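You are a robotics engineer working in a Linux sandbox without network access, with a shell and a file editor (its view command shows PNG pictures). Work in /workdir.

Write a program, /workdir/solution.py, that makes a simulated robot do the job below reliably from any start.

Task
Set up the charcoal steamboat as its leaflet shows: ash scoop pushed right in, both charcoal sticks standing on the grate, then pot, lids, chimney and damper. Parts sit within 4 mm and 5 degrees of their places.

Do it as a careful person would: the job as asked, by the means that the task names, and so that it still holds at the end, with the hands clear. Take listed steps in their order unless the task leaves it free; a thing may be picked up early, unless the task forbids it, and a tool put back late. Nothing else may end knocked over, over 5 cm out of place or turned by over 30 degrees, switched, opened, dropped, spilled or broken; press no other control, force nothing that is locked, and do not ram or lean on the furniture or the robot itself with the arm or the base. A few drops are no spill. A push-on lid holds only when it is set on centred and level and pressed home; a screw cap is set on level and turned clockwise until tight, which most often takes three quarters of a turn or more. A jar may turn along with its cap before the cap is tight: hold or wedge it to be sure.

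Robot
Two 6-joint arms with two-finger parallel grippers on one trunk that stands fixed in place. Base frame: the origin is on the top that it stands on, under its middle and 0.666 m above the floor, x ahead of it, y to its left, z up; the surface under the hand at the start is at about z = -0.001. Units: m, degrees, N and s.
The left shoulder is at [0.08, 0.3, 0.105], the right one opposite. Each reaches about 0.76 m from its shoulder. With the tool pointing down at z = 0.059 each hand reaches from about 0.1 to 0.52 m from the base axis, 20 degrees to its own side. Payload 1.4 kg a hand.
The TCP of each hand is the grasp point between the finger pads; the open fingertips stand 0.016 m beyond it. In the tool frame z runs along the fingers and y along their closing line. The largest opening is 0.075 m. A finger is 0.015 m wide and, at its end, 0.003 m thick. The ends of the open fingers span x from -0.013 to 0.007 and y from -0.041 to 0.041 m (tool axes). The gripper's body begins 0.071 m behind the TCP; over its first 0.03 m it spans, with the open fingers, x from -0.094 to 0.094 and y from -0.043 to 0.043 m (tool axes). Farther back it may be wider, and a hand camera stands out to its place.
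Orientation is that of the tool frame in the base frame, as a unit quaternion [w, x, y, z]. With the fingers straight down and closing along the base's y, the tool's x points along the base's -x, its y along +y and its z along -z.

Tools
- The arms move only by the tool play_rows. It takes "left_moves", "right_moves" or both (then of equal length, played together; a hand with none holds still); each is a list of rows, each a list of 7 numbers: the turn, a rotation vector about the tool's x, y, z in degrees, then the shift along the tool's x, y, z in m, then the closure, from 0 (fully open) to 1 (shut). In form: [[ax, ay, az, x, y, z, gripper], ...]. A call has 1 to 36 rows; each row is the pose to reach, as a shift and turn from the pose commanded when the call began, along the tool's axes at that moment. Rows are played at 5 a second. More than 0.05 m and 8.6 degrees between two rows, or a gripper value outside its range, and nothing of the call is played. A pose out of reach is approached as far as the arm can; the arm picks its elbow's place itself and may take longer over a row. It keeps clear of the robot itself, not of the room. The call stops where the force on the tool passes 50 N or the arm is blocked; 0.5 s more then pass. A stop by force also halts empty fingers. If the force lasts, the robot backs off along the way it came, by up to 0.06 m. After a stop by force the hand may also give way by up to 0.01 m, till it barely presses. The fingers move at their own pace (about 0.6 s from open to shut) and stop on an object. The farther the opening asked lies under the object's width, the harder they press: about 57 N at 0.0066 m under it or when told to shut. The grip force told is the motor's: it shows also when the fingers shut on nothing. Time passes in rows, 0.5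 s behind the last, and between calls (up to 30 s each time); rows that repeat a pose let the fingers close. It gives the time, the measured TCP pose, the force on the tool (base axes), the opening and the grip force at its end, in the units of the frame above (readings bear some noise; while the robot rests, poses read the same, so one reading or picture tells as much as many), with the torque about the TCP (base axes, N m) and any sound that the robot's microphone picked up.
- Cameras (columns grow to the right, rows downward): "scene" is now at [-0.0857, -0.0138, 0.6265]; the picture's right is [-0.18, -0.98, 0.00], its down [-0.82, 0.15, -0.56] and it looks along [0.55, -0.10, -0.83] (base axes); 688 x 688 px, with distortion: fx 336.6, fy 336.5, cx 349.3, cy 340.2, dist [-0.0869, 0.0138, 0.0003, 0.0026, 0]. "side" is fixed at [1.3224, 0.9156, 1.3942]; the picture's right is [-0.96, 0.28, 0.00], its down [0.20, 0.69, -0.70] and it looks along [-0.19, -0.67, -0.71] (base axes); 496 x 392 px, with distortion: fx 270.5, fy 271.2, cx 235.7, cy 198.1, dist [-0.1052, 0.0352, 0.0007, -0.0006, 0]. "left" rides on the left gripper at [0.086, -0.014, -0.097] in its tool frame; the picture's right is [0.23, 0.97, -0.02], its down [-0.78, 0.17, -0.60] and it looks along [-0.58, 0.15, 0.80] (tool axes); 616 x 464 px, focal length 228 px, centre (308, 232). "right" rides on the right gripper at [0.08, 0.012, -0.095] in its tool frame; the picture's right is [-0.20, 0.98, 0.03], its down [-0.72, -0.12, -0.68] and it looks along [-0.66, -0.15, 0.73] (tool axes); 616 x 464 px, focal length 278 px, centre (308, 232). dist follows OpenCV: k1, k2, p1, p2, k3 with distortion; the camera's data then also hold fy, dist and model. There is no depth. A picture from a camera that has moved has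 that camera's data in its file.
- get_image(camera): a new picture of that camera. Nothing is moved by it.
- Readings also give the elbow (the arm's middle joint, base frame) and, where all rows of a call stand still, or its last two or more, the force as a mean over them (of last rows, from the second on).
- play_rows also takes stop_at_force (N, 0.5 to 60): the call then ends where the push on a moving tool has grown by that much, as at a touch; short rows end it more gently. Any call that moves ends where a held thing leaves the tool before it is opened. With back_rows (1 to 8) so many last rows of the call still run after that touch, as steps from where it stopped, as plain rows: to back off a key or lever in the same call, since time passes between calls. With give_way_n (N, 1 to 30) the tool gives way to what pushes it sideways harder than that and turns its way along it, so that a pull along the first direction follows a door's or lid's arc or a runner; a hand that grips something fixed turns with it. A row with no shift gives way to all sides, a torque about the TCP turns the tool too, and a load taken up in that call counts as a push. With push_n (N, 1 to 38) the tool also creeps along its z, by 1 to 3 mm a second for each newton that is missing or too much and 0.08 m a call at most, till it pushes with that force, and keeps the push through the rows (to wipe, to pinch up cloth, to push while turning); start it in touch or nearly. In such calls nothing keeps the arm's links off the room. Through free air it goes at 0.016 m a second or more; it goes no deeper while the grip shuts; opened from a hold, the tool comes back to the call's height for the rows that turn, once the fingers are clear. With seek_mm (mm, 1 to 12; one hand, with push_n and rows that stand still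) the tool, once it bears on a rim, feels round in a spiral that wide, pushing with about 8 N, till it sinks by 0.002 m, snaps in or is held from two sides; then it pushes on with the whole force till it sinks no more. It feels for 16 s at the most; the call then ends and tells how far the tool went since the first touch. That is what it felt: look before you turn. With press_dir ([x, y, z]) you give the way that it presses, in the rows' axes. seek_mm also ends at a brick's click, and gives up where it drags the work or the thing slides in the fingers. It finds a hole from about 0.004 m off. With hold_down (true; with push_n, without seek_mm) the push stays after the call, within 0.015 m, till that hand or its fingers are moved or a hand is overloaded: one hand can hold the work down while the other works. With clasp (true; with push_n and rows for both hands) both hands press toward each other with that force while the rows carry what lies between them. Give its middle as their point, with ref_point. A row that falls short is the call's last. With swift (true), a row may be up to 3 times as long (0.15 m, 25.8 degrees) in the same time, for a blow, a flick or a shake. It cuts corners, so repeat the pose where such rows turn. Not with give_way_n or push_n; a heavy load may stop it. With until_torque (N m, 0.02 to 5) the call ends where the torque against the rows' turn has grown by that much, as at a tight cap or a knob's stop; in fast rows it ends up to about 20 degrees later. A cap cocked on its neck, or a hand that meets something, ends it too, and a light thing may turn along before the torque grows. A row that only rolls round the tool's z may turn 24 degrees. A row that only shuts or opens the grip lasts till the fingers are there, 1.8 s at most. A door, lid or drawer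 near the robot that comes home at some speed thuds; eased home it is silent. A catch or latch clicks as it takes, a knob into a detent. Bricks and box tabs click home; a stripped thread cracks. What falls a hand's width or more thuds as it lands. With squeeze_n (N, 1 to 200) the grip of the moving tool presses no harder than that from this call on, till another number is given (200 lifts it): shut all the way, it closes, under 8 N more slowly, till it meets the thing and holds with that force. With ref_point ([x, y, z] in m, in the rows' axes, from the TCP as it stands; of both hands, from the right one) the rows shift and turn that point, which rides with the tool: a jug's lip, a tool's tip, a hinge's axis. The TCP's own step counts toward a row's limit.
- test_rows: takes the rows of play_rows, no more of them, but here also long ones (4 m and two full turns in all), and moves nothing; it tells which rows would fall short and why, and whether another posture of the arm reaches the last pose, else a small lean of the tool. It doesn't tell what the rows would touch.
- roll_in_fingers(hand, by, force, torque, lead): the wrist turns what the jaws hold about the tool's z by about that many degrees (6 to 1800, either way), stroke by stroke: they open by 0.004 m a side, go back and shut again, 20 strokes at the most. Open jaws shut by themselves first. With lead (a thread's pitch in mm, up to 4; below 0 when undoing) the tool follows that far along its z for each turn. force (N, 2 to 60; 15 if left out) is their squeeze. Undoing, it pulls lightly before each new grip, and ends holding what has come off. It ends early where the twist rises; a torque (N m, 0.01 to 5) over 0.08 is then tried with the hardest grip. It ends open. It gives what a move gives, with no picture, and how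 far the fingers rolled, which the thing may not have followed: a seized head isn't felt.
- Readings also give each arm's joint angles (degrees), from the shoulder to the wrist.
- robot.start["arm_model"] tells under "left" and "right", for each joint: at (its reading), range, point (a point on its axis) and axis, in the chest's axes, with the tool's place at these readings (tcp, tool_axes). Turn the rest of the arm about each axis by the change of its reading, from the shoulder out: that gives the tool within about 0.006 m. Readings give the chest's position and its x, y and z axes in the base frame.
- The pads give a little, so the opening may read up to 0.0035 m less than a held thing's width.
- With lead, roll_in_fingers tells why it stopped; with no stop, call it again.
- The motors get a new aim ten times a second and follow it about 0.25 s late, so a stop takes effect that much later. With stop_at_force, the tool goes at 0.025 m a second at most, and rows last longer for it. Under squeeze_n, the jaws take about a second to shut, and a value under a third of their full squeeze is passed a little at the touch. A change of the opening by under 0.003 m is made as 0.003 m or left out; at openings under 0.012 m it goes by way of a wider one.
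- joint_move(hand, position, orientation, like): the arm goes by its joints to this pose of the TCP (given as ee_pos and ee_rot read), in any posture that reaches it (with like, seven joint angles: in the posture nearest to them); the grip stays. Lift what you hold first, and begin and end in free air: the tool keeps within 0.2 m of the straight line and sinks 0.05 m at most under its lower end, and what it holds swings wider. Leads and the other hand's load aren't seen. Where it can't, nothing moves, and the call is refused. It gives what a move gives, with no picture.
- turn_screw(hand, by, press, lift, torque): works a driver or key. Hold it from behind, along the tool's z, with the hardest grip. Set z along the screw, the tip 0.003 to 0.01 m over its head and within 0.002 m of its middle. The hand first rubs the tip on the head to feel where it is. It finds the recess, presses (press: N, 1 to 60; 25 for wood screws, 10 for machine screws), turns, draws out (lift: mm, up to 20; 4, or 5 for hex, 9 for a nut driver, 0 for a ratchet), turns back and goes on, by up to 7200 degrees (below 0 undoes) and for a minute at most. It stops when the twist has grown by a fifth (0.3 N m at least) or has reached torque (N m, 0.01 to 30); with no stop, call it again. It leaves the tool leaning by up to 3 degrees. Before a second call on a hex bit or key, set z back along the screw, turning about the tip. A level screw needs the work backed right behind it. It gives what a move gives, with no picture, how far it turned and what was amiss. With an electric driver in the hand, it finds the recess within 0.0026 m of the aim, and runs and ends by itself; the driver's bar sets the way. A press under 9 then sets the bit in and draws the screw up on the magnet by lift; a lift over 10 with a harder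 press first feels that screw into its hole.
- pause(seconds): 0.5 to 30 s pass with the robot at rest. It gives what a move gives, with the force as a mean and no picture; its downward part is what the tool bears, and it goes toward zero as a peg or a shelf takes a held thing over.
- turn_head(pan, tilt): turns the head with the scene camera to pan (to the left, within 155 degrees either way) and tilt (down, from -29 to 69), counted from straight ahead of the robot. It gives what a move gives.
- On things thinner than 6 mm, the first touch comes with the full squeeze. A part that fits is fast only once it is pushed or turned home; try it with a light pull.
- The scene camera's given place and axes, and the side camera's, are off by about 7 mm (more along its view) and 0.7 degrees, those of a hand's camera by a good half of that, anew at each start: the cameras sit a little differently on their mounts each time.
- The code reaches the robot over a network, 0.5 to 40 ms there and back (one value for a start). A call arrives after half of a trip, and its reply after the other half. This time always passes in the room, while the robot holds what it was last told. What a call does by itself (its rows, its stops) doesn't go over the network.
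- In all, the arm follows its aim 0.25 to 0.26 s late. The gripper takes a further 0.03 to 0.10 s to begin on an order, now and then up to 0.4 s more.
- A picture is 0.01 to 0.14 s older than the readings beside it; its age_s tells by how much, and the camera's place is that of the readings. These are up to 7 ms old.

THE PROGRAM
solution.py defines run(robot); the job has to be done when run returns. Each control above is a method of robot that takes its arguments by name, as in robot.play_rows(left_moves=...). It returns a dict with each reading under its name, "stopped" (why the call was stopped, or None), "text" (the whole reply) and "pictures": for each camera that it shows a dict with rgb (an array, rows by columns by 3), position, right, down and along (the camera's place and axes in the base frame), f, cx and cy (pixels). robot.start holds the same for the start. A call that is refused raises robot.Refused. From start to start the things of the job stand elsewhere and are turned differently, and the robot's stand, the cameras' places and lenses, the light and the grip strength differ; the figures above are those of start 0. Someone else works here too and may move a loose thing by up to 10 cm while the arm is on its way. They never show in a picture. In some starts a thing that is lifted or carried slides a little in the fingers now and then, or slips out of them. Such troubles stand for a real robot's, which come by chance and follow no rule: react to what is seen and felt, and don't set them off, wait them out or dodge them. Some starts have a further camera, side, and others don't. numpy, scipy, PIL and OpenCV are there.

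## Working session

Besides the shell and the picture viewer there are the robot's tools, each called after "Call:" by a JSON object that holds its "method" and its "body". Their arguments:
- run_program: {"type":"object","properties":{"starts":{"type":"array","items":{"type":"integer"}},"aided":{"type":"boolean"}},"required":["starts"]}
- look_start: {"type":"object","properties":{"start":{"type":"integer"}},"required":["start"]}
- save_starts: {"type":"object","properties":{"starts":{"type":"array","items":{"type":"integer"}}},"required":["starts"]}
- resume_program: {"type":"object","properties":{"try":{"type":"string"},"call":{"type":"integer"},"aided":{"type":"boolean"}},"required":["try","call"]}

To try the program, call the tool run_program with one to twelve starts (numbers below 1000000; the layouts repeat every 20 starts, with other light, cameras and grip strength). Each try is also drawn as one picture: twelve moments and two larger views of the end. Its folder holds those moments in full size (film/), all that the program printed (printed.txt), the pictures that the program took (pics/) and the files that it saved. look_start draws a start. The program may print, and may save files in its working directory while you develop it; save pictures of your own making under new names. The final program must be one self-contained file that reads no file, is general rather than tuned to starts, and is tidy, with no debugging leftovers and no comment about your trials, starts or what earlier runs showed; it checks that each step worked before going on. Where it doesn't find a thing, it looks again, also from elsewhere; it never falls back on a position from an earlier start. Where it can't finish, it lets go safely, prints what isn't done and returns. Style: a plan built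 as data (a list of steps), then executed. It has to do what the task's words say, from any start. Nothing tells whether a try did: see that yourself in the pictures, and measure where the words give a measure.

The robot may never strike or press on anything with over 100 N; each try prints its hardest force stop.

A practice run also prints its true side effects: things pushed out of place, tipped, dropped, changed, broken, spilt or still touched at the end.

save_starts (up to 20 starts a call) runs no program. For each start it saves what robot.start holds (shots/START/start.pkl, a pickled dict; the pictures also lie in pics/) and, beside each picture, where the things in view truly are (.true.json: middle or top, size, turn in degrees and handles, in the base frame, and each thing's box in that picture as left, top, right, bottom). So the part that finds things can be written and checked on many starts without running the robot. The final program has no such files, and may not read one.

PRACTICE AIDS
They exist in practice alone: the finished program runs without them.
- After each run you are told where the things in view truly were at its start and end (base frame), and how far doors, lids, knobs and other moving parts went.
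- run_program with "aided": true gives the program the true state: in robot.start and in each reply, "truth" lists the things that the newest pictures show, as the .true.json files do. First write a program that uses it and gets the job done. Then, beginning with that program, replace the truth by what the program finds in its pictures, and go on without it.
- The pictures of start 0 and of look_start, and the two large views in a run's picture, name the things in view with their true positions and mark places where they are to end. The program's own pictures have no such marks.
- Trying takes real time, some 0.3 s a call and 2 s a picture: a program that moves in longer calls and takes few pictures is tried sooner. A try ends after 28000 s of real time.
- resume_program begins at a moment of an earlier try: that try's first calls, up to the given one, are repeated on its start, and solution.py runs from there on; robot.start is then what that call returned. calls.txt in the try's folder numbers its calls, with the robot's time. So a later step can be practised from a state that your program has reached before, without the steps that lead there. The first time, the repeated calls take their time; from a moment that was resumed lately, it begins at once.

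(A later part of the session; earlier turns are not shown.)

```bash
cd /workdir && cat src/c_parts.py && cat src/g_plan.py
```

```text
# ---------------------------------------------------------------- the parts' shapes (mm, before scaling)

# Bearings count within one period of the part, as it lies when turned by `lie`.
Hold = collections.namedtuple("Hold", "centre width bearings cost lie", defaults=((0, 15), 0, np.eye(3)))
ON_SIDE = turn(Y * 90 * DEG)


class Shape:
    """A kind of part: its solids, after how many degrees about z it looks the same (0: round),
    a spot in it and the colour by which it is found, where it can be held,
    other ways in which it can lie, with their periods, and whether it is the same upside down."""

    def __init__(self, solids, period, spot, colour, holds=(), rests=(), reversible=False):
        self.solids, self.period, self.spot, self.colour = solids, period * DEG, np.array(spot) * MM, colour
        self.holds, self.rests = holds, [(np.eye(4), self.period)] + [(T, again * DEG) for T, again in rests]
        self.reversible = reversible
        self.points = np.unique(np.vstack([solid.edges(eye, 8 * MM)[:, :3] for solid in solids
                                           for eye in (Z, -Z, X, -X)]).round(5), axis=0)
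        self.low, self.high = self.points.min(0), self.points.max(0)
        self.middle = (self.low + self.high) / 2
        self.radius = norm(self.points - self.middle).max() + 4 * MM
        self.sparse = self.points[np.unique((self.points * 5 / self.radius).round(), axis=0, return_index=True)[1]]

    def cast(self, eye, rays):
        depth, material = np.full(len(rays), np.inf), np.full(len(rays), ANY)
        near = np.flatnonzero(norm(np.cross(unit(rays), eye - self.middle)) < self.radius)
        for solid in self.solids if len(near) else ():
            t, met = solid.cast(eye, rays[near])
            first = t < depth[near]
            depth[near[first]], material[near[first]] = t[first], met[first]
        return depth, material

    def distance(self, points):
        gap = norm(np.maximum(np.maximum(self.low - points, points - self.high), 0))
        near = gap < 0.05
        if near.any():
            gap[near] = np.min([solid.distance(points[near]) for solid in self.solids], axis=0)
        return gap


def knob(z, at=(0, 0)):
    outline = (0, 0), (5.5, 0), (5.5, 4), (10.4, 8.7), (10.4, 20.3), (8, 23), (0, 23)
    return Lathe([(r, z + up, WOOD) for r, up in outline], at)


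def of(material, *outline):
    return [(r, z, material) for r, z in outline]


BOARD = Shape([Hull(corners((-355, 355), (-160, 160), (-11.3, 0)), GREEN)], 180, (0, 0, 0), GREEN)
STAND = Shape(
    [Lathe(of(BRASS, (0, 0), (82, 0), (84.7, 2), (84.7, 9.1), (82, 11.8), (50.1, 11.8), (50.1, 72.2), (48.2, 74.3),
              (45.3, 74.3), (45.3, 44.7), (34.8, 44.7), (34.8, 38), (45, 38), (45, 11.8), (0, 11.8))),
     Marks([[(x, -45.2, 12), (x, -45.2, 34)] for x in (-21.8, 21.8)]),
     Hull(corners((-23, 23), (22.2, 24.9), (11, 23.3)), BRASS)]
    + [Hull(corners((21.5 * s, 23.3 * s), (-38, 22.2), (11, 19.5)), BRASS) for s in (1, -1)],
    360, (0, 0, 30), BRASS)
SCOOP = Shape(
    [chamfered_box(18.8, (-12.1, 60.4), (0.4, 17.7), 2, STEEL),
     chamfered_box(8.4, (-60.6, -40.4), (1.4, 26), 1.5, WOOD),
     Hull(corners((-3.8, 3.8), (-40.4, -12.1), (7.7, 9.2)), STEEL)],
    360, (0, -50.5, 16), WOOD, [Hold((0, -50.5, 15), 16.8, (90, 270)), Hold((0, -50.5, 20.5), 20.2, (0, 180), 0.3)])
GRATE = Shape(
    [Lathe(of(BLACK, (0, 0), (42.6, 0), (42.6, 5.5), (5.7, 5.5), (5.7, 46.3), (0, 46.3))),
     Marks([[(-x, s * y, 5.5), (x, s * y, 5.5)]
            for s in (1, -1) for x, y in ((30, 15.1), (30, 19.7), (22, 27.7), (22, 32.3))])],
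    180, (0, 0, 5), BLACK, [Hold((0, 0, 29), 11.4, range(0, 180, 15))])
STICK = Shape([Hull(np.vstack([circle(14.3, z, 6) for z in (0, 42.8)]), BLACK)], 60, (0, 0, 21.4), BLACK,
              [Hold((0, 0, 28), 24.8, [30]), Hold((0, 0, 31), 28.6, [0], 0.8), Hold((0, 0, 36), 28.6, [0], 2.2),
               Hold((0, 0, 21.4), 42.8, [90], 0.5, ON_SIDE)],
              [(pose(ON_SIDE), 180)], reversible=True)
POT = Shape(
    [Lathe(of(COPPER, (0, 8.3), (52, 8.3), (52, 0), (56, 0), (56, 8.3))
           + of(BRASS, (80.2, 8.3), (94.5, 57), (102.9, 61.1), (102.9, 71.1), (100.4, 71.1))
           + of(COPPER, (100.4, 61.9), (91.2, 61.9), (77, 13), (46.8, 13), (46.8, 34.4), (36.6, 58), (43, 59),
                (43, 61.9), (34.8, 61.9))
           + of(BRASS, (22.6, 88), (27.8, 89.5), (27.8, 91.5))
           + of(COPPER, (22.9, 91.5), (22.9, 110), (19.7, 110.4), (19.5, 70), (0, 70)))]
    + [rod((s * 120.8, y, 45), end, 3.4, BRASS) for s in (1, -1)
       for y, end in ((19.2, (s * 120.8, -19.2, 45)), (19.2, (s * 92, 20.6, 47)), (-19.2, (s * 92, -20.6, 47)))],
    180, (0, 0, 60), COPPER, [Hold((0, 0, 104), 45.8, range(0, 180, 15))])
LID = Shape([Lathe(of(COPPER, (37.2, 0), (96.9, 0), (96.9, 3.4), (37.2, 3.4)), cut=0.9), knob(3.4, (0, -63.3))],
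            360, (0, -63.3, 3), COPPER, [Hold((0, -63.3, 18), 20.8, range(0, 360, 15))])
CHIMNEY = Shape([Lathe(of(BRASS, (24, 0), (26.7, 0), (26.7, 24.9), (21.4, 57.3), (21.4, 70), (22.1, 71.5),
                          (22.1, 73.5), (18.8, 73.5), (18.5, 57), (24, 24)))],
                0, (0, 0, 35), BRASS, [Hold((0, 0, 64), 43.5)])
DAMPER = Shape([Lathe(of(COPPER, (0, 0), (16, 0), (16, 9.7), (23.9, 9.7), (23.9, 11.9), (0, 11.9))), knob(12.2)],
               0, (0, 0, 26), WOOD, [Hold((0, 0, 26.7), 20.8)])


# ---------------------------------------------------------------- planning

class Trouble(Exception):
    """Something didn't go as planned."""


Move = collections.namedtuple("Move", "cost body hand grip width goal way")
PAD = pose(p=(0.7 * MM, 0, -8 * MM))
TILTS = np.array([-30, -25, -20, -10, 0, 10, 20, 30, 40, 45, 50, 60, 65, 70]) * DEG
FINGER_ROOM = 12 * MM
HOVER = 0.04 * Z
LOWERING = np.array([HOVER, 5 * MM * Z, -MM * Z])


def resample(waypoints, step):
    """Joint poses along the waypoints, with no more than the step between them."""
    parts = [np.linspace(a, b, int(norm(b - a) / step) + 2)[1:] for a, b in zip(waypoints, waypoints[1:])]
    return np.vstack([waypoints[0], *parts])


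def least_gap(spheres, others):
    """For each row of spheres, how near it comes to the others."""
    flat = spheres.reshape(-1, 4)
    distances, nearest = KDTree(others[:, :3]).query(flat[:, :3], 4)
    return ((distances - others[nearest, 3]).min(1) - flat[:, 3]).reshape(spheres.shape[:-1]).min(-1)


class Grips:
    """Ways to hold a part: for each the hand, its pose in the part's frame, the width, a cost and the hand's spheres."""

    def __init__(self, body, rows):
        self.body = body
        self.hands, self.poses, self.widths, self.costs = map(np.array, zip(*rows))
        self.spheres = np.array([moved_beads(grip, self.bulk(hand, width)) for hand, grip, width, _ in rows])

    @staticmethod
    @functools.cache
    def bulk(hand, width):
        spheres = hand_beads(hand, width + FINGER_ROOM)
        spheres[:, 3] += 0.03 * np.maximum(norm(spheres[:, [0, 2]]) - 0.015, 0)
        return spheres

    @classmethod
    def every(cls, body):
        rows = []
        for hand, hold, tilt in itertools.product(HANDS, body.shape.holds, TILTS):
            for bearing in hold.bearings:
                grip = pose(hold.lie.T @ tool_axes(bearing * DEG, tilt), np.array(hold.centre) * MM * body.scale) @ PAD
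                width = round(hold.width * norm(grip[:3, 1] * body.scale), 1) * MM
                bulk = cls.bulk(hand, width)
                gaps = body.distance(inverse(grip), bulk[:, :3]) - bulk[:, 3]
                cost = hold.cost + (tilt - 5 * DEG) ** 2 + 2 * ramp(gaps[norm(bulk[:, [0, 2]]) > 0.035].min(), 8 * MM, 0)
                if gaps.min() > 0.5 * MM:
                    rows += [(hand, alike @ grip, width, cost) for alike in body.alike(np.eye(4))]
        return cls(body, rows)


class Planner:
    """Chooses grips, resting places, viewpoints and routes that are in reach and clear of things."""

    def __init__(self, scene):
        self.scene, self.barred = scene, {hand: np.full((1, 6), 2 * np.pi) for hand in HANDS}
        self.grips, self.postures = functools.cache(Grips.every), functools.cache(self.postures)

    def clearance(self, spheres, skip=None):
        """For each row of spheres: its gaps to the ground, to things, and to where unknown things may stand,
        which is beside and behind the board."""
        scene, board = self.scene, self.scene.board
        p, r = spheres[..., :3].reshape(-1, 3), spheres[..., 3].ravel()
        (x, y, z), beyond = (board.local(board.pose, p) * board.scale).T, scene.beyond_board(p)
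        about_robot = p - np.mean([arm.base - BASE[hand] for hand, arm in scene.arms.items()], 0)[:3, 3]
        off_plates = (np.abs(about_robot[:, None, :2] - POSTS[2::2, :2]) - FOOT_PLATE).max(2).min(1)
        outside = beyond.max(1)
        ground = z - scene.table_height * (np.minimum(outside, off_plates) > r)
        leaflet = np.max([0.008 + 0.3 * z - np.where(y > 0, beyond[:, 1], -1), np.abs(x) - 0.25, z - 0.32], axis=0)
        things = np.min([leaflet, post_gap(about_robot)] + [
            body.distance(body.pose, p) for body in scene.bodies[1:] if body is not skip and not body.holder], axis=0)
        unknown = np.minimum(np.maximum(0.01 - outside, z - 0.12), np.maximum(0.07 - outside, z - 0.3))
        between_arms = np.minimum(0.42 - np.abs(p[:, 1]), np.maximum(beyond[:, 1] * (y < 0), 0.2 - p[:, 0]))
        gaps = ground, things, np.where(between_arms > 0, np.maximum(unknown, between_arms + r), unknown)
        return [(gap - r).reshape(spheres.shape[:-1]).min(-1) for gap in gaps]

    def bar(self, hand, joints):
        """Notes a joint pose at which the arm got no farther."""
        self.barred[hand] = np.vstack([self.barred[hand], joints])

    def off_barred(self, hand, joints):
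        return norm(joints[..., None, :] - self.barred[hand]).min(-1)

    def strain(self, grips, T, way, rough=False):
        """For each grip, the cost of holding the part at T and at the way's offsets from it."""
        places = np.array([shifted(T, offset) for offset in np.unique([0 * Z, way[0] * Z, *way[:2]], axis=0)])
        costs = np.full(len(grips.costs), np.inf)
        level = (np.abs(grips.poses[:, :3, 1] @ T[2, :3]) < 0.35) & (grips.poses[:, :3, 2] @ T[2, :3] < -0.3)
        for hand, arm in self.scene.arms.items():
            chosen = np.flatnonzero(level & (grips.hands == hand))
            q = arm.joints(places[:, None] @ grips.poses[chosen])
            lowest = (grips.spheres[chosen] @ np.r_[T[2, :3], -1]).min(1) + T[2, 3]
            possible = (slack(q).min(0) > 3 * DEG) & (lowest > self.scene.table_height)
            chosen, q = chosen[possible], q[:, possible]
            costs[chosen] = 2 * ramp(slack(q).min(0), 14 * DEG, 0) ** 2 + 3 * ramp(SIDE[hand] * T[1, 3], 0, -0.3) ** 2
            costs[chosen] += 8 * ramp(self.off_barred(hand, q).min(0), 35 * DEG, 0)
            if len(chosen) and not rough:
                spheres = moved_beads(places, grips.spheres[chosen].reshape(-1, 4)).reshape(q.shape[:2] + (-1, 4))
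                ground, things, unknown = (gap.min(0) for gap in self.clearance(spheres, grips.body))
                far_shoulder = norm(spheres[..., :2] - BASE[other(hand)][:2, 3]) - spheres[..., 3] - 0.09
                robot = np.minimum(shoulder_gap(arm.base, q, spheres), far_shoulder.min(2)).min(0)
                costs[chosen] += (3 * ramp(things, 0.015, 0) ** 2 + 3 * ramp(unknown, 0.01, -0.1)
                                  + 6 * ramp(robot, 0.015, -0.005) ** 2 + 2 * ramp(ground, 3 * MM, -MM))
                costs[chosen[(ground < -MM) | (things < MM) | (robot < -5 * MM)]] = np.inf
        return costs

    def free_places(self, body, now):
        """Poses on the board, well clear of other things, in which the part lies the same way up as now."""
        board, places = self.scene.board, []
        rests = [T for rest, _ in body.shape.rests for T in body.alike(rest)]
        rest = body.lying(max(rests, key=lambda T: T[2, :3] @ now[2, :3]))
        turned = np.array([flat_pose(0 * Z, yaw * DEG) @ rest for yaw in range(0, 360, 30)])
        for spot in corners(np.linspace(-0.9, 0.9, 19), np.linspace(-0.8, 0.8, 9), [0]):
            poses = shifted(turned, apply(board.pose, spot * BOARD.high * board.scale) * [1, 1, 0])
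            spheres = moved_beads(poses, body.spheres)
            on_board = self.scene.beyond_board(spheres[..., :3]).max((1, 2)) < 0.2 * body.shape.radius - 0.02
            places += list(poses[on_board & (self.clearance(spheres, body)[1] > 0.015)])
        return places

    def move(self, body, seat, way, stopovers=()):
        """The best move to the seat, or else to a place from which a fresh grip gets there."""
        grips, goals = self.grips(body), body.alike(seat)
        pick = self.strain(grips, body.pose, [HOVER]) + grips.costs
        puts = np.array([self.strain(grips, goal, way) for goal in goals])

        def best(costs, goal, way, later=0.0):
            i = costs.argmin()
            return Move(costs[i] + later, body, str(grips.hands[i]), grips.poses[i], grips.widths[i], goal, way)

        def via(place, way, rough=False):
            there = self.strain(grips, place, way, rough)
            later = (there + grips.costs + puts.min(0)).min() + 2 + norm(place[:3, 3] - body.pose[:3, 3])
            return best(pick + there, place, way, later)

        moves = [best(pick + put, goal, way) for put, goal in zip(puts, goals)]
        if min(move.cost for move in moves) > pick.min() + puts.min() + 2.5:
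            places = sorted(self.free_places(body, body.pose), key=lambda place: via(place, [HOVER], True).cost)
            moves += [via(place, LOWERING) for place in places[:10] + places[10:200:10]]
            moves += [via(place, way) for place in stopovers]
        return min(moves, key=lambda move: move.cost)

    def costs_as_held(self, body, width, goals, way, rough=False):
        """What it costs to bring a held part to each of the goals, as it sits in the fingers now."""
        grips = Grips(body, [(body.holder, inverse(body.pose), width, 0)])
        return np.array([self.strain(grips, goal, way, rough)[0] for goal in goals])

    def load(self, hand):
        return [moved_beads(body.pose, body.spheres) for body in self.scene.bodies if body.holder == hand]

    def sweep(self, hand, path, opening, load=()):
        """At each joint pose: the spheres of the hand, its load (given in the tool frame) and the arm."""
        arm = self.scene.arms[hand]
        frames = arm.frames(Stance(np.array(path), opening, arm.play))
        return np.hstack([moved_beads(frames[6], np.vstack([hand_beads(hand, opening), *load]))]
                         + [moved_beads(frames[link], LINK_BEADS[link]) for link in (3, 2, 1)])

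    def own_gap(self, hand, path, spheres):
        return shoulder_gap(self.scene.arms[hand].base, path, spheres[:, :-len(LINK_BEADS[1]) - len(LINK_BEADS[2])])

    def route(self, hand, start, end, opening, other_arm):
        """Joint poses from start to end that keep clear of everything."""
        arm, load = self.scene.arms[hand], self.load(hand)

        def survey(path):
            spheres = self.sweep(hand, path, opening, load)
            ground, things, unknown = self.clearance(spheres)
            shoulder, apart = self.own_gap(hand, path, spheres), least_gap(spheres, other_arm)
            return spheres[:, 0, :3], np.c_[ground, things, unknown + 0.02, shoulder + 0.008, apart - 0.01,
                                            0.15 * self.off_barred(hand, path)]

        tips, gaps_at_ends = survey(np.array([start, end]))

        def margins(path):
            places, gaps = survey(path)
            needed = (gaps_at_ends - 3 * MM + 0.15 * norm(places[:, None] - tips)[..., None]).min(1)
            return (gaps - np.minimum(needed, 0.025)).min(1)

        def detours(q):
            tool = arm.frames(Stance(q, opening, arm.play))[6]
            inward = unit((arm.base[:3, 3] - tool[:3, 3]) * [1, 1, 0])
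            found = arm.joints(np.array([shifted(tool, up * Z + back * inward) for back in (-0.06, 0, 0.06, 0.14)
                                         for up in (0.025, 0.06, 0.1, 0.15, 0.22)]))
            return np.clip(found[found[:, 2] > -60 * DEG], LIMITS[0] + 4 * DEG, LIMITS[1] - 4 * DEG)

        nodes = np.vstack([start, end, *map(detours, (start, end, (start + end) / 2)), self.postures(hand)[0][:40]])
        apart, at_nodes = norm(nodes[:, None] - nodes), margins(nodes)
        margin = functools.cache(lambda i, k: margins(resample(nodes[[i, k]], 4 * DEG)).min())
        for allowed in (0, 0.012):
            queue, left = [(0, 0, [0, 0])], set(np.flatnonzero(at_nodes > -allowed)) | {0, 1}
            while queue:
                _, length, path = heapq.heappop(queue)
                if path[-1] in left and margin(*path[-2:]) > -allowed:
                    if path[-1] == 1:
                        return nodes[path[1:]]
                    left.remove(path[-1])
                    for k in left:
                        longer = length + apart[path[-1], k] + 0.1
                        heapq.heappush(queue, (longer + apart[k, 1], longer, path + [k]))
        raise Trouble(f"the {hand} arm has no clear way")

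    def postures(self, hand):
        """An even spread of joint poses with the hand in the air, and their tool poses."""
        low, high = np.array([[-115, -55, -25, -75, -55, -105], [50, 35, 45, -8, 55, 105]]) * DEG
        shares = np.outer(np.arange(40000), np.sqrt([2, 3, 5, 7, 11, 13])) % 1
        arm, joints = self.scene.arms[hand], mirrored(hand, low + shares * (high - low))
        return joints, arm.frames(Stance(joints, 0, arm.play))[6]

    def viewpoints(self, hand, point, distance, elevation, avoid, eyes):
        """Joint poses, best first, from which the camera sees the point from about this distance and elevation,
        across the lines of sight of the other eyes, with the arm clear of the spheres to avoid."""
        joints, tools = self.postures(hand)
        sight = point - (tools @ self.scene.arms[hand].mount)[:, :3, 3]
        x, y, z = np.einsum("ni,nij->jn", sight, tools[:, :3, :3])
        costs = (((np.arctan2(-x, z) - 24 * DEG) / (12 * DEG)) ** 2 + (np.arctan2(y, z) / (30 * DEG)) ** 4
                 + ((norm(sight) - distance) / 0.08) ** 2 + ((np.arcsin(-unit(sight)[:, 2]) - elevation) / (20 * DEG)) ** 2
                 + sum(2.5 * (unit(sight) @ unit(point - eye)) ** 6 for eye in eyes))
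        for batch in np.split(np.argsort(costs)[np.cumsum(np.arange(3000) // 400 + 1) - 1], 20):
            spheres = self.sweep(hand, joints[batch], FULL_OPENING)
            ground, things, unknown = self.clearance(spheres)
            room = np.min([ground, things, unknown + 0.03, least_gap(spheres, avoid) - 0.015,
                           self.own_gap(hand, joints[batch], spheres)], axis=0)
            for i in np.argsort(costs[batch] + ramp(room, 0.06, 0.03)):
                if room[i] > 0.03:
                    self.last_cost = costs[batch[i]]  # DEV
                    yield joints[batch[i]]
```

```bash
cd /workdir && cat src/b_solids.py && cat dev.py sv.py ev.py tail.py build.py ed.py
```

```text
# ---------------------------------------------------------------- solids

ANY, GREEN, BRASS, COPPER, WOOD, BLACK, STEEL = range(7)


class Lathe:
    """Solid of revolution. The profile lists (r, z, material of the next stretch) in mm,
    anticlockwise. With `cut`, only the side y < -cut is kept."""

    def __init__(self, profile, at=(0, 0), cut=None):
        profile = np.array(profile, float)
        self.a = profile[:, :2] * MM
        self.b = np.roll(self.a, -1, 0)
        self.material = profile[:, 2].astype(int)
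        self.normal = unit((self.b - self.a)[:, ::-1] * [1, -1])
        self.offset = (self.normal * self.a).sum(1)
        self.at = np.r_[at, 0] * MM
        self.cut = None if cut is None else cut * MM

    def cast(self, eye, rays):
        """Distance along each ray to the surface, and the material met."""
        o = eye - self.at
        (nr, nz), run = self.normal.T, self.b - self.a
        dx, dy, dz = rays.T[:, :, None]
        u, v = self.offset - nz * o[2], -nz * dz
        qa = nr ** 2 * (dx * dx + dy * dy) - v * v
        qb = nr ** 2 * (o[0] * dx + o[1] * dy) - u * v
        disc = qb * qb - qa * (nr ** 2 * (o[0] ** 2 + o[1] ** 2) - u * u)
        root = np.sqrt(np.maximum(disc, 0)) * (nr != 0)
        t = (np.array([root, -root]) - qb) / np.where(np.abs(qa) < 1e-14, 1e-14, qa)
        y = o[1] + t * dy
        r, z = np.hypot(o[0] + t * dx, y) - self.a[:, 0], o[2] + t * dz - self.a[:, 1]
        along = (r * run[:, 0] + z * run[:, 1]) / (run ** 2).sum(1)
        hit = (t > 0) & (along >= 0) & (along <= 1) & (np.abs(r * nr + z * nz) < 1e-6)
        if self.cut is not None:
            hit &= y < -self.cut
        t = np.where(hit, t, np.inf).min(0)
        return t.min(1), self.material[t.argmin(1)]

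    def distance(self, points):
        p = points - self.at
        rz, run = np.c_[norm(p[:, :2]), p[:, 2]][:, None] - self.a, self.b - self.a
        along = np.clip((rz * run).sum(2) / (run ** 2).sum(1), 0, 1)
        gap = norm(rz - along[..., None] * run).min(1)
        return gap if self.cut is None else np.hypot(gap, np.maximum(p[:, 1] + self.cut, 0))

    def edges(self, eye, step):
        """Rows of point, tangent, outward direction and material along the outlines
        and the changes of material that an eye may see."""
        o = eye - self.at
        before = np.roll(np.arange(len(self.a)), 1)
        counts = np.where(self.a[:, 0] > 0, np.maximum(2 * np.pi * self.a[:, 0] / step, 12), 0).astype(int)
        i = np.repeat(np.arange(len(counts)), counts)
        angle = np.concatenate([np.linspace(0, 2 * np.pi, n, endpoint=False) for n in counts])
        out = np.c_[np.cos(angle), np.sin(angle), 0 * angle]
        local = np.c_[out @ o, np.full(len(i), o[2])]
        n0, n1 = self.normal[before[i]], self.normal[i]
        m0, m1 = self.material[before[i]], self.material[i]
        front0, front1 = ((n * (local - self.a[i])).sum(1) > 0 for n in (n0, n1))
        outline = (front0 != front1) & (n0[:, 0] * n1[:, 1] > n0[:, 1] * n1[:, 0])
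        side = np.where(outline[:, None], n0 + n1, self.b[i] - self.a[i])
        rows = [np.c_[out * self.a[i, :1] + Z * self.a[i, 1:], np.cross(Z, out),
                      out * side[:, :1] + Z * side[:, 1:], np.where(front0, m0, m1)
                      ][outline | (front0 & front1 & (m0 != m1))]]
        for a, b, (nr, nz), offset, material in zip(self.a, self.b, self.normal, self.offset, self.material):
            count = int(np.hypot(*(b - a)) / step + 0.5)
            reach, needed = nr * np.hypot(o[0], o[1]), offset - nz * o[2]
            if count and a[0] + b[0] > 0 and abs(needed) < abs(reach):
                rz = a + (b - a) * (np.arange(count)[:, None] + 0.5) / count
                for angle in heading(o) + np.arccos(needed / reach) * np.array([1, -1]):
                    frame = np.array([[np.cos(angle), np.sin(angle), 0], Z])
                    rest = np.r_[(b - a) @ frame, np.array([nr, nz]) @ frame, material]
                    rows.append(np.c_[rz @ frame, np.tile(rest, (count, 1))])
        rows = np.vstack(rows)
        if self.cut is not None:
            radii = np.arange(self.a[:, 0].min() + step / 2, self.a[:, 0].max() - step / 4, step)
            z = self.a[:, 1].min() if o[1] > -self.cut else self.a[:, 1].max()
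            rest = np.tile(np.r_[-self.cut, z, X, Y, self.material[0]], (2 * len(radii), 1))
            rows = np.vstack([rows[rows[:, 1] < -self.cut], np.c_[np.r_[radii, -radii], rest]])
        rows[:, :3] += self.at
        return rows


class Hull:
    """Convex solid round the given points (mm)."""

    def __init__(self, points, material):
        self.points, self.material = np.array(points, float) * MM, material
        hull = ConvexHull(self.points)
        self.planes = np.unique(hull.equations.round(7), axis=0)
        ends, sides = [], []
        for face, others in enumerate(hull.neighbors):
            for k, other in enumerate(others):
                if face < other and hull.equations[face, :3] @ hull.equations[other, :3] < 0.99999:
                    ends.append(self.points[np.delete(hull.simplices[face], k)])
                    sides.append(hull.equations[[face, other]])
        self.ends, self.sides = np.array(ends), np.array(sides)

    def cast(self, eye, rays):
        slope = rays @ self.planes[:, :3].T
        t = -(self.planes @ np.r_[eye, 1]) / np.where(slope == 0, 1e-12, slope)
        enter, leave = np.where(slope < 0, t, 0).max(1), np.where(slope < 0, np.inf, t).min(1)
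        return np.where((enter < leave) & (enter > 0), enter, np.inf), np.full(len(rays), self.material)

    def distance(self, points):
        return (points @ self.planes[:, :3].T + self.planes[:, 3]).max(1)

    def edges(self, eye, step):
        front, normals = self.sides @ np.r_[eye, 1] > 0, self.sides[..., :3]
        crease = front.all(1) & ((normals[:, 0] * normals[:, 1]).sum(1) < 0.1)
        shown = crease | (front[:, 0] != front[:, 1])
        return along_lines(self.ends[shown], normals[shown].sum(1), self.material, step)


class Marks:
    """Straight creases (pairs of points, mm) that show on a surface but hide nothing."""

    def __init__(self, lines):
        self.ends = np.array(lines, float) * MM

    def cast(self, eye, rays):
        return np.full(len(rays), np.inf), np.full(len(rays), ANY)

    def distance(self, points):
        return np.full(len(points), np.inf)

    def edges(self, eye, step):
        return along_lines(self.ends, np.zeros((len(self.ends), 3)), ANY, step)


def along_lines(ends, outward, material, step):
    run = ends[:, 1] - ends[:, 0]
    counts = (norm(run) / step + 0.5).astype(int)
    i = np.repeat(np.arange(len(counts)), counts)
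    part = (np.arange(len(i)) - (np.cumsum(counts) - counts)[i] + 0.5) / counts[i]
    return np.c_[ends[i, 0] + run[i] * part[:, None], run[i], outward[i], np.full(len(i), material)]


def rod(a, b, radius, material):
    axis = unit(np.subtract(b, a, dtype=float))
    across = unit(np.cross(axis, Z if abs(axis[2]) < 0.9 else X))
    ring = circle(radius, 0, 8) @ np.array([across, np.cross(axis, across), axis])
    return Hull(np.vstack([ring + a, ring + b]), material)



def chamfered_box(half_width, ys, zs, chamfer, material):
    xs, inset = np.array([-half_width, half_width]), np.array([chamfer, -chamfer])
    return Hull(np.vstack([corners(xs, ys + inset, zs), corners(xs + inset, ys, zs)]), material)
import os; os.environ['OMP_NUM_THREADS']=os.environ['OPENBLAS_NUM_THREADS']='1'
import glob,pickle,time,sys
for f in sorted(glob.glob('src/?_*.py')): exec(compile(open(f).read(),f,'exec'))
cv2.setNumThreads(1)
from mont import mont
np.set_printoptions(precision=2,suppress=True,linewidth=220)
TRUTH=pickle.load(open('v/truth.pkl','rb'))
def readpose(r,h):
    q=list(r[h+'_ee_rot']); return pose(Rotation.from_quat(q[1:]+q[:1]).as_matrix(),r[h+'_ee_pos'])
def campose(p): return pose(Rotation.from_matrix(np.array([p['right'],p['down'],p['along']]).T).as_matrix(),p['position'])
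def loadsurvey(s):
    st,log=pickle.load(open(glob.glob(f'runs/00[67]_start{s}/log.pkl')[0],'rb'))
    M={h:inverse(readpose(st,h))@campose(st['pictures'][h]) for h in HANDS}; sc=Scene(M); views=[]
    for h,r,im in log:
        p=im['pictures'][h]; o=other(h)
        S={h:Stance(joints_for(BASE[h],campose(p)@inverse(M[h])),r[h+'_opening'],sc.belief.add(JOINT_PLAY)),o:Stance(joints_for(BASE[o],readpose(r,o)),r[o+'_opening'],sc.arms[o].play)}
        views.append(View(h,p,S,sc.arms[h].gains))
    return sc,views
def draw(sc,v,z=1):
    im=cv2.resize(np.uint8(np.clip(v.image[:,:,::-1],0,255)*np.where(v.free,1,.75)[...,None]),None,fx=z,fy=z,interpolation=cv2.INTER_CUBIC)
    for b in sc.bodies:
        l=sc.outline(v,b)
        if not len(l.points): continue
        g=v.find_edges(*l[1:],np.full(len(l.points),1.5))[1]
        for u,w in zip((l.pixels+.5)*z-.5,g): cv2.circle(im,tuple(np.round(u*16).astype(int)),14,(255,60,0) if w>.12 else (255,0,255),-1,cv2.LINE_AA,4)
    return im[::-1,::-1]
def truescale(tr):
    t={x['name'].split()[-1]:x for x in tr}
    return np.sum([t['pot']['size'][0],t['pot']['size'][1],t['stand']['size'][0],t['lid']['size'][0]])/(.25+.2062+.1696+.1945),np.sum([t[n]['size'][2] for n in('pot','stand','chimney','grate')])/(.11+.07415+.07317+.04677)
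def compare(sc,tr):
    bs=[b for b in sc.parts.values() if b.known and not b.holder]; A=np.array([b.middle for b in bs])
    ts=[min([x for x in tr if x['name'].endswith(b.name.split()[-1])],key=lambda x:norm(x['centre']-b.middle)) for b in bs]; B=np.array([t['centre'] for t in ts])
    a,b=A[:,0]+1j*A[:,1],B[:,0]+1j*B[:,1]; w=np.ones(len(a))
    for i in range(8):
        ma,mb=np.average(a,weights=w),np.average(b,weights=w); th=np.angle((w*(b-mb)*np.conj(a-ma)).sum()); e=(a-ma)*np.exp(1j*th)+mb-b; w=1/(1+(abs(e)/.002)**2)
    dz=A[:,2]-B[:,2]; dz-=np.median(dz); out={}
    for bd,t,x,z in zip(bs,ts,e,dz):
        out[bd.name]=(abs(x)*1000,z*1000,wrap(yaw_of(bd.pose)+th-t['yaw']*DEG,bd.shape.period)/DEG if bd.shape.period and not t['tilt'] else 0,tilt_of(bd.pose)/DEG-t['tilt'])
    return out
def restore(s):
    sc,views=loadsurvey(s); x,bs,M=pickle.load(open(f'v/S{s}.pkl','rb'))
    for h,a in sc.arms.items():
        a.mount=M[h]; own=[v for v in views if v.hand==h]; a.gains=grey_balance([v.image for v in own])
        for v in own: v.image*=a.gains
    sc.belief.x=x.copy(); sc.belief.mean=x.copy(); sc.belief.cov*=1e-3
    for n,b in [('board',sc.board),*sc.parts.items()]:
        b.assume(bs[n][1],spread(1,.1,1,.2)); b.known=bs[n][0]
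    for v in views: sc.aim(v)
    return sc,views
Body.base=None
def note(*a): pass
def snapshot(*a): pass
class Run:
    def __init__(s,name):
        s.dir=sorted(glob.glob(f'runs/*_start{name}') or glob.glob(f'runs/{name}'))[-1]
        class U(pickle.Unpickler):
            def persistent_load(u,k): return globals()[k]
        s.start,s.log,s.snaps=U(open(s.dir+'/log.pkl','rb')).load()
    def picture(s,call):
        (h,p),=s.log[call][2]['pictures'].items(); return dict(p,rgb=cv2.imdecode(p['rgb'],1))
    def snap(s,i):
        import copy
        kind,n,sc,vs,name=s.snaps[i]; sc=pickle.loads(pickle.dumps(sc)); views=[]
        sc.board.shape=BOARD
        for k,b in sc.parts.items(): b.shape=PARTS[k]
        for call,h,st,cam in vs:
            v=View(h,s.picture(call),st,sc.arms[h].gains); v.call=call; sc.aim(v); views.append(v)
            if kind==2: v.camera=cam
        return sc,views
    def truth(s,i): return [t for call,*_ in s.snaps[i][3][-2:] for t in s.log[call][2].get('truth',[])]
def crop(sc,v,name,size=600,margin=1.3,marks=True):
    b=sc.parts[name]; u=v.project(b.points(sc.pose_in(v,b))); u=np.clip(u,0,[616,464]); c=(u.min(0)+u.max(0))/2; n=int(max(np.ptp(u,axis=0).max()*margin,40)); z=size/n
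    im=cv2.warpAffine(np.uint8(np.clip(v.image[:,:,::-1]/255,0,1)**.8*255*np.where(v.free,1,.8)[...,None]),np.array([[z,0,size/2-z*c[0]],[0,z,size/2-z*c[1]]]),(size,size),flags=cv2.INTER_CUBIC)
    for b in sc.bodies if marks else ():
        l=sc.outline(v,b)
        if not len(l.points): continue
        g=v.find_edges(*l[1:],np.full(len(l.points),1.5))[1]
        for u,w in zip((l.pixels-c)*z+size/2,g): cv2.circle(im,tuple(np.round(u*16).astype(int)),18,(255,60,0) if w>.12 else (0,255,0),-1,cv2.LINE_AA,4)
    return im[::-1,::-1]
from dev import *
# sv.py START then items part:snap:hand (negative snap = no overlay)
R=Run(sys.argv[1]); ims=[]; L=[]
for a in sys.argv[2:]:
    name,i,hs=(a+':lr').split(':')[:3]; i=int(i); sc,views=R.snap(abs(i))
    name={'fl':'first lid','sl':'second lid','fs':'first stick','ss':'second stick'}.get(name,name)
    for v in [v for v in views if v.hand[0] in hs][-4:]: ims.append(draw(sc,v) if name=='all' else crop(sc,v,name,marks=i>=0,margin=1.12 if name in('pot','stand') else 1.4)); L.append(f'{i} {v.hand}')
mont(ims,'v/a.png',2 if len(ims) in(2,4) else min(3,len(ims)),L,1 if len(ims)<5 else .8)
from dev import *
np.set_printoptions(precision=1)
def lasttruth(R):
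    last={}
    for n,k,r in R.log:
        g=collections.defaultdict(list)
        for t in r.get('truth') or []: g[t['name'].split()[-1]].append(t)
        for name,ts in g.items():
            if len(ts)>=len(last.get(name,[])): last[name]=ts
    return last
if __name__=='__main__':
  for a in sys.argv[1:]:
    R=Run(a); L=lasttruth(R); st=L['stand'][0]; sx,sz=truescale([v[0] for v in L.values()]); S=np.array([sx,sx,sz])
    F=flat_pose(np.array(st['centre'])-Z*st['size'][2]/2,st['yaw']*DEG); sc=R.snaps[-1][2]
    print(a,f'scale {sx:.3f} {sz:.3f} est',sc.parts['pot'].scale[1:].round(3).tolist(),end=' ')
    for n,per in(('scoop',360),('grate',180),('stick',60),('pot',180),('lid',90),('chimney',0),('damper',0)):
        for t in L[n]:
            p=apply(inverse(F),t['centre'])/S/MM; p[2]-=t['size'][2]/2/sz/MM
            print(f"{n[:4]}({p[0]:.1f},{p[1]:.1f},{p[2]:.1f}|{wrap(t['yaw']-st['yaw'],per) if per else 0:.0f},{t['tilt']:.0f})",end=' ')
    print()


# dev recorder
import copy, pickle, time, traceback
np.set_printoptions(precision=1, suppress=True, linewidth=200)
LOG, SNAPS, PICS = [], [], [0]
Shape.__deepcopy__ = lambda self, memo: self


def note(*a):
    with open("notes.txt", "a") as f:
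        print(f"[{len(LOG)} {time.time() - T0:.0f}s]", *[f"{x:.1f}" if isinstance(x, float) else x for x in a], file=f)


def snapshot(scene, views, kind, body=None):
    for k, v in enumerate(views):
        if not hasattr(v, "call"):
            v.call = [i for i, l in enumerate(LOG) if l[0] == "get_image"][k - len(views)]
    SNAPS.append((kind, len(LOG), copy.deepcopy(scene), [(v.call, v.hand, dict(v.stances), v.camera) for v in views], body and body.name))
    if kind == 1:
        sup = {b.name: [scene.support([v], b) for v in views[:2]] for b in scene.bodies}
        note("  look", len(SNAPS) - 1, *[v.hand[0] for v in views[:2]], *[n[0] + n.split()[-1][1:4] + ("*" if scene.parts.get(n) and scene.parts[n].holder else "") + ":" + "/".join(f"{s * 10:.0f}" if c > 12 else "-" for s, c in x) for n, x in sup.items() if max(c for s, c in x) > 12])


class Recorder:
    def __init__(self, robot):
        self.robot, self.start, self.Refused = robot, robot.start, robot.Refused

    def __getattr__(self, name):
        def call(**k):
            r = getattr(self.robot, name)(**k)
            s = dict(r)
            if s.get("pictures"):
                s["pictures"] = {h: dict(p, rgb=cv2.imencode(".png", np.asarray(p["rgb"], np.uint8))[1]) for h, p in s["pictures"].items()}
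            LOG.append((name, k, s))
            if len(LOG) > MAXCALLS:
                raise RuntimeError("too many calls")
            return r
        return call


real_run = run


def run(robot):
    global T0
    T0 = time.time()
    try:
        real_run(Recorder(robot))
    except Exception:
        print(traceback.format_exc()[-250:]); note(traceback.format_exc())
    print(f"{time.time() - T0:.0f} s real, {time.process_time():.0f} s cpu")
    class P(pickle.Pickler):
        def persistent_id(self, o):
            if isinstance(o, Shape):
                return next(k for k, v in globals().items() if v is o)
            if isinstance(o, type) and globals().get(o.__name__) is o:
                return o.__name__
    with open("log.pkl", "wb") as f:
        P(f).dump(({k: v for k, v in robot.start.items() if k != "pictures"}, LOG, SNAPS))
import glob,sys
s=''.join(open(f).read() for f in sorted(glob.glob('src/?_*.py')))
if 'final' in sys.argv: s=''.join(l for l in s.splitlines(True) if '# DEV' not in l)
else: s+=open('tail.py').read()+f"\nMAXCALLS={sys.argv[1] if len(sys.argv)>1 else 900}\n"
open('solution.py','w').write(s); compile(s,'solution.py','exec'); print(len(s.splitlines()),'lines')
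def sub(f,a,b,count=1):
    s=open(f).read(); assert a in s,(f,a[:60]); open(f,'w').write(s.replace(a,b) if count==0 else s.replace(a,b,count))
def between(f,a,b,new):
    s=open(f).read(); i=s.index(a); j=s.index(b,i+1) if b else len(s); open(f,'w').write(s[:i]+new+s[j:])
G,SO,PA,AR,VI,SC,PL,RO,JO=['src/'+n+'.py' for n in 'a_geom b_solids c_parts d_arm e_vision f_scene g_plan h_robot i_job'.split()]
```

```bash
cd /workdir && for s in 22 24 25 29; do echo "== $s"; grep -n -B7 -A1 TROUBLE runs/014_start$s/notes.txt | cut -c1-170 | head -40; done
```

```text
== 22
144-[200 457s]   glide right [ 0.   0.  32.8] left [-1.1 -1.7  0.1] 0.5
145-[202 459s]   look 106 l r boar:9/9 stan:8/- pot:8/7 fid:5/8 sid:-/9
146-[202 459s]   regained first lid 0.7 0.8 [-1.3 -0.  -0.4 -0.4 -0.6  0.2]
147-[202 460s]   look 107 l r boar:9/9 stan:8/- pot:7/7 fid:5/9 sid:-/9
148-[202 460s] SITS? first lid [-3.1  0.3  2.1] 2.1
149-[202 460s] MOVE second lid right cost 0.6 to [290.2 -23.  120.2] tilt 30.0 width 20.5
150-[205 467s]   look 109 r boar:8 sid:1 chim:9
151:[205 467s] TROUBLE the second lid isn't where it was
152-[207 470s]   glide right [ 0.  0. 40.] left [-1.9  0.6  0. ] 0.5
== 24
80-[114 265s]   look 58 l r boar:9/8 stan:9/9 pot:8/- fid:9/9 sid:9/8 grat*:8/4 scoo:8/7 chim:-/6 damp:-/9
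81-[114 265s] sits? grate [-1.4 -0.4 -0.2] 0.5
82-[116 269s]   glide left [ 0.   0.  50.9] left [ 0.1  1.5 -0.5] 0.7
83-[118 271s]   look 60 l r boar:9/9 stan:8/9 pot:9/- fid:9/9 sid:9/8 grat:8/9 scoo:7/7 chim:8/6 damp:7/8
84-[118 271s] SITS? grate [-1.4 -0.4 -0.3] 0.4
85-[118 274s] MOVE first stick left cost 2.4 to [275.9 -77.2  47.4] tilt 20.0 width 26.1
86-[121 285s]   look 62 l boar:7 stan:9 pot:8 grat:6 scoo:6 chim:8 damp:6 ftic:0 stic:9
87:[121 285s] TROUBLE the first stick isn't where it was
88-[123 288s]   glide left [ 0.  0. 40.] left [-1.4  0.4  0.4] 0.2
--
258-[317 703s]   look 184 r boar:9 pot:9 fid:8
259-[319 705s]   glide right [ 1.3  0.7 -7.3] left [0.7 0.3 0.7] 0.5
260-[320 706s]   glide right [  0.7   0.3 -29.3] left [ 0.2 -0.1 -1. ] 0.4
261-[321 707s]   look 186 r boar:8 pot:8 fid:8
262-[322 714s] opening 18.4 for 19.0
263-[323 718s] stopped stopped in row 7 (right hand): the held thing left the tool; the commanded pose is now the measured one [0.8, -1.0, 0.2] []
264-[323 718s]   glide right [ 0.  0. 40.] left [-0.  -1.2  4.3] 0.5
265:[323 718s] TROUBLE the first lid has left the fingers
266-[325 722s]   glide right [ 0.  0. 40.] left [-1.1 -0.6 -0.6] 0.4
--
278-[350 777s]   look 212 r boar:9 stan:9 pot:8 sid:6 scoo:6 chim:8
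279-[352 781s]   look 214 l boar:8 stan:8 pot:9 sid:8 chim:9 damp:9
280-[354 785s]   look 216 r boar:9 stan:9 pot:9 sid:5 chim:9 damp:8
281-[356 789s]   look 218 l boar:9 stan:8 pot:5 scoo:5
282-[358 792s]   look 220 r boar:10 stan:9 pot:9 chim:8 damp:9
283-[360 797s]   look 222 l boar:9 pot:9 sid:7 chim:9 damp:7
284-[362 800s]   look 224 r boar:9 stan:8 pot:7 sid:7 scoo:7 chim:9
285:[362 803s] TROUBLE the first lid is nowhere to be seen
286-[364 809s]   look 227 l boar:9 stan:8 pot:9 sid:6 scoo:8 chim:8
--
297-[386 864s]   look 251 r boar:9 stan:8 pot:7 sid:5 scoo:7 chim:9
298-[388 867s]   look 253 l boar:9 stan:7 pot:8 sid:8
299-[390 874s]   look 255 r boar:8 stan:9 pot:8 sid:6 chim:7 damp:9
300-[392 877s]   look 257 l boar:9 stan:8 pot:6 scoo:5
301-[394 882s]   look 259 r boar:9 stan:8 chim:9 damp:5
302-[396 888s]   look 261 l boar:9 pot:7 sid:9 chim:6
303-[398 893s]   look 263 r boar:9 chim:9 damp:4
304:[398 895s] TROUBLE the first lid is nowhere to be seen
305-[400 904s]   look 266 l boar:9 stan:7 pot:8 sid:6 scoo:7 chim:8
--
== 25
115-[165 386s]   look 86 l r boar:8/9 stan:9/9 pot:-/1 fid:-/9 sid:8/- grat:4/6 scoo:7/8 chim:8/9 damp:4/- ftic:-/6
116-[165 387s] sits? second stick [-1.4  0.   0.7] 0.5
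117-[167 395s]   glide left [ 0.   0.  62.8] left [-1.  -0.1  1.4] 0.4
118-[169 397s]   look 88 l r boar:8/9 stan:9/9 pot:-/0 fid:6/9 sid:8/- grat:6/7 scoo:7/8 chim:9/9 damp:6/- ftic:8/7 stic:-/7
119-[169 397s] SITS? second stick [-1.3 -0.   0.6] 0.4
120-[169 397s] MOVE pot left cost 0.3 to [335.6  30.2  75.8] tilt 30.0 width 47.2
121-[172 404s]   look 90 l boar:5 stan:3 pot:0 sid:8 chim:6 damp:1
122:[172 404s] TROUBLE the pot isn't where it was
123-[174 407s]   glide left [ 0.  0. 40.] left [-0.7 -0.  -0.5] 0.4
== 29
166-[219 506s]   look 118 l stan:7 pot:6 sid:7 scoo:3 chim:5 ftic:8 stic:6
167-[220 508s]   glide left [ 1.   0.2 -1.7] left [ 0.5 -0.6 -0.7] 0.4
168-[221 509s]   look 120 l stan:7 pot:6 sid:6 scoo:3 chim:5 ftic:8 stic:6
169-[222 513s] opening 49.2 for 48.8
170-[223 517s]   glide left [ 0.  0. 40.] left [ 7.8 -6.7  9.4] 3.0
171-[224 519s]   look 122 l boar:6 stan:7 pot*:5 sid:6 scoo:6 ftic:6
172-[225 526s] stopped stopped in row 5 (left hand): the held thing left the tool; the commanded pose is now the measured one [-0.9, 0.8, -2.6] []
173:[225 526s] TROUBLE the pot has left the fingers
174-[227 529s]   glide left [ 0.  0. 40.] left [-2.2  1.3 -1.1] 0.5
--
253-[312 749s]   glide right [  1.1   0.3 -14.5] left [ 0.4 -1.1 -1.4] 0.4
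254-[314 751s]   look 180 l r boar:-/8 stan:-/7 pot:8/6 fid*:9/5 sid:-/8 chim:-/7 damp:7/-
255-[314 751s] sits? first lid [-1.1  0.7  1.3] 1.5
256-[316 756s]   glide right [ 0.   0.  37.1] left [-1.  -3.1  3.2] 0.4
257-[318 758s]   look 182 l r boar:-/8 pot:8/7 fid:8/8 sid:-/8 chim:-/7 damp:7/-
258-[318 758s] SITS? first lid [-2.5 -0.7  3.1] 1.6
259-[318 758s] MOVE second lid right cost 0.6 to [ 323.  -102.9  135.7] tilt 30.0 width 22.2
260:[321 766s] TROUBLE the left hand can't get a view
261-[323 769s]   glide right [ 0.  0. 40.] left [-1.6 -2.8  1.4] 0.1
262-[323 769s] MOVE second lid right cost 0.6 to [ 323.  -102.9  135.7] tilt 30.0 width 22.2
263:[326 775s] TROUBLE the left hand can't get a view
264-[328 779s]   glide right [ 0.  0. 40.] left [-0.6 -2.9  1. ] 0.2
265-[328 779s] MOVE second lid right cost 0.6 to [ 323.  -102.9  135.7] tilt 30.0 width 22.2
266:[331 785s] TROUBLE the left hand can't get a view
267-[333 789s]   glide right [ 0.  0. 40.] left [-38.5 -18.  -16.5] 10.5
```

```bash
cd /workdir && cat src/e_vision.py
```

```text
# ---------------------------------------------------------------- pictures

def ramp(value, zero, one):
    return np.clip((value - zero) / (one - zero), 0, 1)


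def likeness(rgb):
    """How much each pixel looks like each material, from 0 to 1."""
    hue, saturation, value = cv2.split(cv2.cvtColor(rgb / np.float32(255), cv2.COLOR_RGB2HSV))
    hue, chroma = np.where(hue > 300, hue - 360, hue), saturation * value
    coloured = ramp(chroma, 0.03, 0.09) * ramp(saturation, 0.15, 0.3)

    def hues(a, b, c, d):
        return ramp(hue, a, b) * ramp(hue, d, c)

    return np.dstack([np.ones_like(hue),
                      coloured * hues(100, 120, 170, 185),
                      coloured * hues(28, 36, 85, 105),
                      coloured * hues(2, 9, 31, 40),
                      ramp(saturation, 0.1, 0.25) * hues(-20, -5, 40, 60) * ramp(value, 0.75, 0.5),
                      ramp(value, 0.6, 0.35) * ramp(chroma, 0.13, 0.06),
                      ramp(saturation, 0.4, 0.2) * ramp(value, 0.1, 0.25)])


def pick_pixels(image, pixels):
    return cv2.remap(image, pixels.astype(np.float32), None, cv2.INTER_LINEAR, borderMode=cv2.BORDER_REPLICATE)


def grey_balance(images):
    """Gains that take the camera's colour cast out of the nearly grey pixels."""
    pixels = np.vstack([image[::8, ::8].reshape(-1, 3) for image in images])
    pixels, gains = pixels[(pixels.min(1) > 50) & (pixels.max(1) < 235)], np.ones(3)
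    for spread in (0.25, 0.18, 0.12):
        tint = pixels * gains / (pixels * gains).mean(1, keepdims=True)
        gains /= np.median(tint[np.ptp(tint, axis=1) < spread], axis=0)
    return gains.astype(np.float32)


class View:
    """A hand camera's picture, with the stance of both arms when it was taken."""

    def __init__(self, hand, picture, stances, gains):
        self.hand, self.stances, self.camera = hand, stances, None
        self.image = cv2.GaussianBlur(np.float32(picture["rgb"]), (0, 0), 0.6) * gains
        self.f, self.centre = picture["f"], np.array([picture["cx"], picture["cy"]]) - 0.5
        self.free = np.zeros(self.image.shape[:2], np.uint8)

    def local(self, points):
        return (points - self.camera[:3, 3]) @ self.camera[:3, :3]

    def project(self, points):
        p = self.local(points)
        return p[..., :2] / np.maximum(p[..., 2:], 5 * MM) * self.f + self.centre

    def rays(self, pixels):
        return unit(np.c_[(pixels - self.centre) / self.f, np.ones(len(pixels))] @ self.camera[:3, :3].T)

    def normals(self, points, tangents):
        return unit(self.project(points + unit(tangents) * 1e-4) - self.project(points))[:, ::-1] * [1, -1]

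    def shows(self, points):
        u, v = np.clip(self.project(points), 0, np.array(self.free.shape[::-1]) - 1).astype(int).T
        return (self.free[v, u] > 0) & (self.local(points)[:, 2] > 0.025)

    def blank(self, mask, points):
        if self.local(points)[:, 2].max() > 0.02:
            cv2.fillConvexPoly(mask, cv2.convexHull(self.project(points).astype(np.int32)), 0)

    def find_edges(self, pixels, normals, inner, outer, reach):
        """Along each normal: the offset of the best edge between the two materials, and how good it is."""
        half = 2 * int(np.ceil(reach.max())) + 6
        offsets, rows = np.arange(-half, half + 1) / 2, np.arange(len(pixels))
        line = pixels[:, None] + normals[:, None] * offsets[:, None]
        aside = normals[:, None, ::-1] * [1.5, -1.5]
        strips = [pick_pixels(self.image, line + k * aside) for k in (-1, 0, 1)]
        colours = sum(strips) / 3
        brightness = colours.mean(2) + 10
        contrast = norm(np.roll(colours, -1, 1) - np.roll(colours, 1, 1))
        like = likeness(colours)
        like_inner, like_outer = like[rows, :, inner], like[rows, :, outer]
        inside = np.maximum(np.roll(like_inner, 3, 1), np.roll(like_inner, 5, 1))
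        outside = np.roll(np.where(outer[:, None] == ANY, 1 - 0.8 * like_inner, like_outer), -4, 1)
        brighter = ramp(np.roll(brightness, -4, 1) / np.roll(brightness, 4, 1), 1.05, 1.35)
        outside = np.maximum(outside, brighter * ((inner == BLACK) & (outer == ANY))[:, None])
        straight = contrast ** 2 / (contrast ** 2 + norm(strips[0] - strips[2]) ** 2 + 1e-3)
        good = (0.15 + 0.85 * inside) * (0.15 + 0.85 * outside) * straight * contrast / (contrast + 0.1 * brightness)
        good *= (contrast >= np.roll(contrast, 1, 1)) & (contrast > np.roll(contrast, -1, 1)) & (contrast > 3)
        good *= np.abs(offsets) <= reach[:, None]
        k = np.clip((good * np.exp(-0.5 * (offsets / reach[:, None]) ** 2)).argmax(1), 1, 2 * half - 1)
        a, b, c = (contrast[rows, k + i] for i in (-1, 0, 1))
        return offsets[k] + np.clip((a - c) / (4 * (a - 2 * b + c) - 1e-6), -0.25, 0.25), good[rows, k]

    def edge_quality(self, line, reach):
        if not len(line.pixels):
            return np.zeros(0)
        gaps, good = self.find_edges(line.pixels, line.normals, line.inner, line.outer, np.full(len(line.pixels), reach))
        return good * np.exp(-0.5 * (gaps / reach) ** 2)


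def edge_field(image, faint):
    """For each pixel a complex number: its angle is twice the edge normal's, its size up to 1 for a clear edge."""
    dx, dy = (cv2.Sobel(np.log(image + 15), -1, *order) for order in ((1, 0), (0, 1)))
    xx, yy, xy = (product @ np.ones(3, np.float32) for product in (dx * dx, dy * dy, dx * dy))
    return (xx - yy + 2j * xy) / (xx + yy + faint)


class GroundPlan:
    """Several views laid over each other on level planes, as if seen from above."""
    CELL = 2 * MM
    cells = np.dstack(np.meshgrid(np.arange(-0.06, 0.72, CELL), np.arange(-0.6, 0.6, CELL), 0.0))

    def __init__(self, views, masks):
        self.views, self.masks = views, masks
        self.edges = functools.cache(lambda level: self.merged(level * 2 * MM, lambda image: edge_field(image, 0.6)))

    def merged(self, z, feature):
        total, weights = None, np.full(self.cells.shape[:2], 0.1, np.float32)
        for view, mask in zip(self.views, self.masks):
            pixels = view.project(self.cells + Z * z)
            weight = cv2.erode(pick_pixels(mask, pixels), None)
            x, y, width, height = cv2.boundingRect(weight)
            box = np.s_[y:y + max(height, 3), x:x + max(width, 3)]
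            weight = weight[box] * np.float32(ramp(norm(self.cells[box] - view.camera[:3, 3]), 0.7, 0.25))
            seen = feature(pick_pixels(view.image, pixels[box])).reshape(weight.shape + (-1,))
            total = np.zeros(weights.shape + seen.shape[2:], seen.dtype) if total is None else total
            total[box] += seen * weight[..., None]
            weights[box] += weight
        return total / weights[..., None]

    def colours(self, z):
        return self.merged(z, likeness)

    def agreement(self, chosen, points, tangents):
        """For each chosen cell (flat index): how well edges at these offsets from it are borne out."""
        score = np.zeros(len(chosen), np.float32)
        for (x, y, z), tangent in zip(np.round(points / self.CELL).astype(int), tangents):
            met = self.edges(z).take(chosen + x + y * self.cells.shape[1], mode="clip")
            score -= (met * np.complex64(np.exp(-2j * heading(tangent)))).real
        return score / len(points)


def mount_from_fingers(views, mount):
    """Shifts the camera's place on the hand until the open fingers' outline lies on the pictures' edges."""
    edges = sum(edge_field(view.image, 1.5) for view in views)
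    edges = np.dstack([edges.real, edges.imag])
    view = views[0]
    view.camera = mount
    ends = np.vstack([np.stack([line[:-1], line[1:]], 1)
                      for line in both_fingers(FINGER_OUTLINE, view.stances[view.hand].opening)])
    rows = along_lines(ends, np.zeros((len(ends), 3)), BLACK, 2.5 * MM)
    nx, ny = view.normals(rows[:, :3], rows[:, 3:6]).T
    best = np.zeros(3)
    for span, step, blur in ((12, 1.0, 2.0), (1.5, 0.25, 0.7)):
        shifts = best + corners(*[np.arange(-span, span + 0.01, step) * MM] * 3)
        met = pick_pixels(cv2.GaussianBlur(edges, (0, 0), blur), view.project(rows[:, :3] - shifts[:, None]))
        best = shifts[(met[..., 0] @ (nx * nx - ny * ny) + met[..., 1] @ (2 * nx * ny)).argmax()]
    return shifted(mount, best)
```

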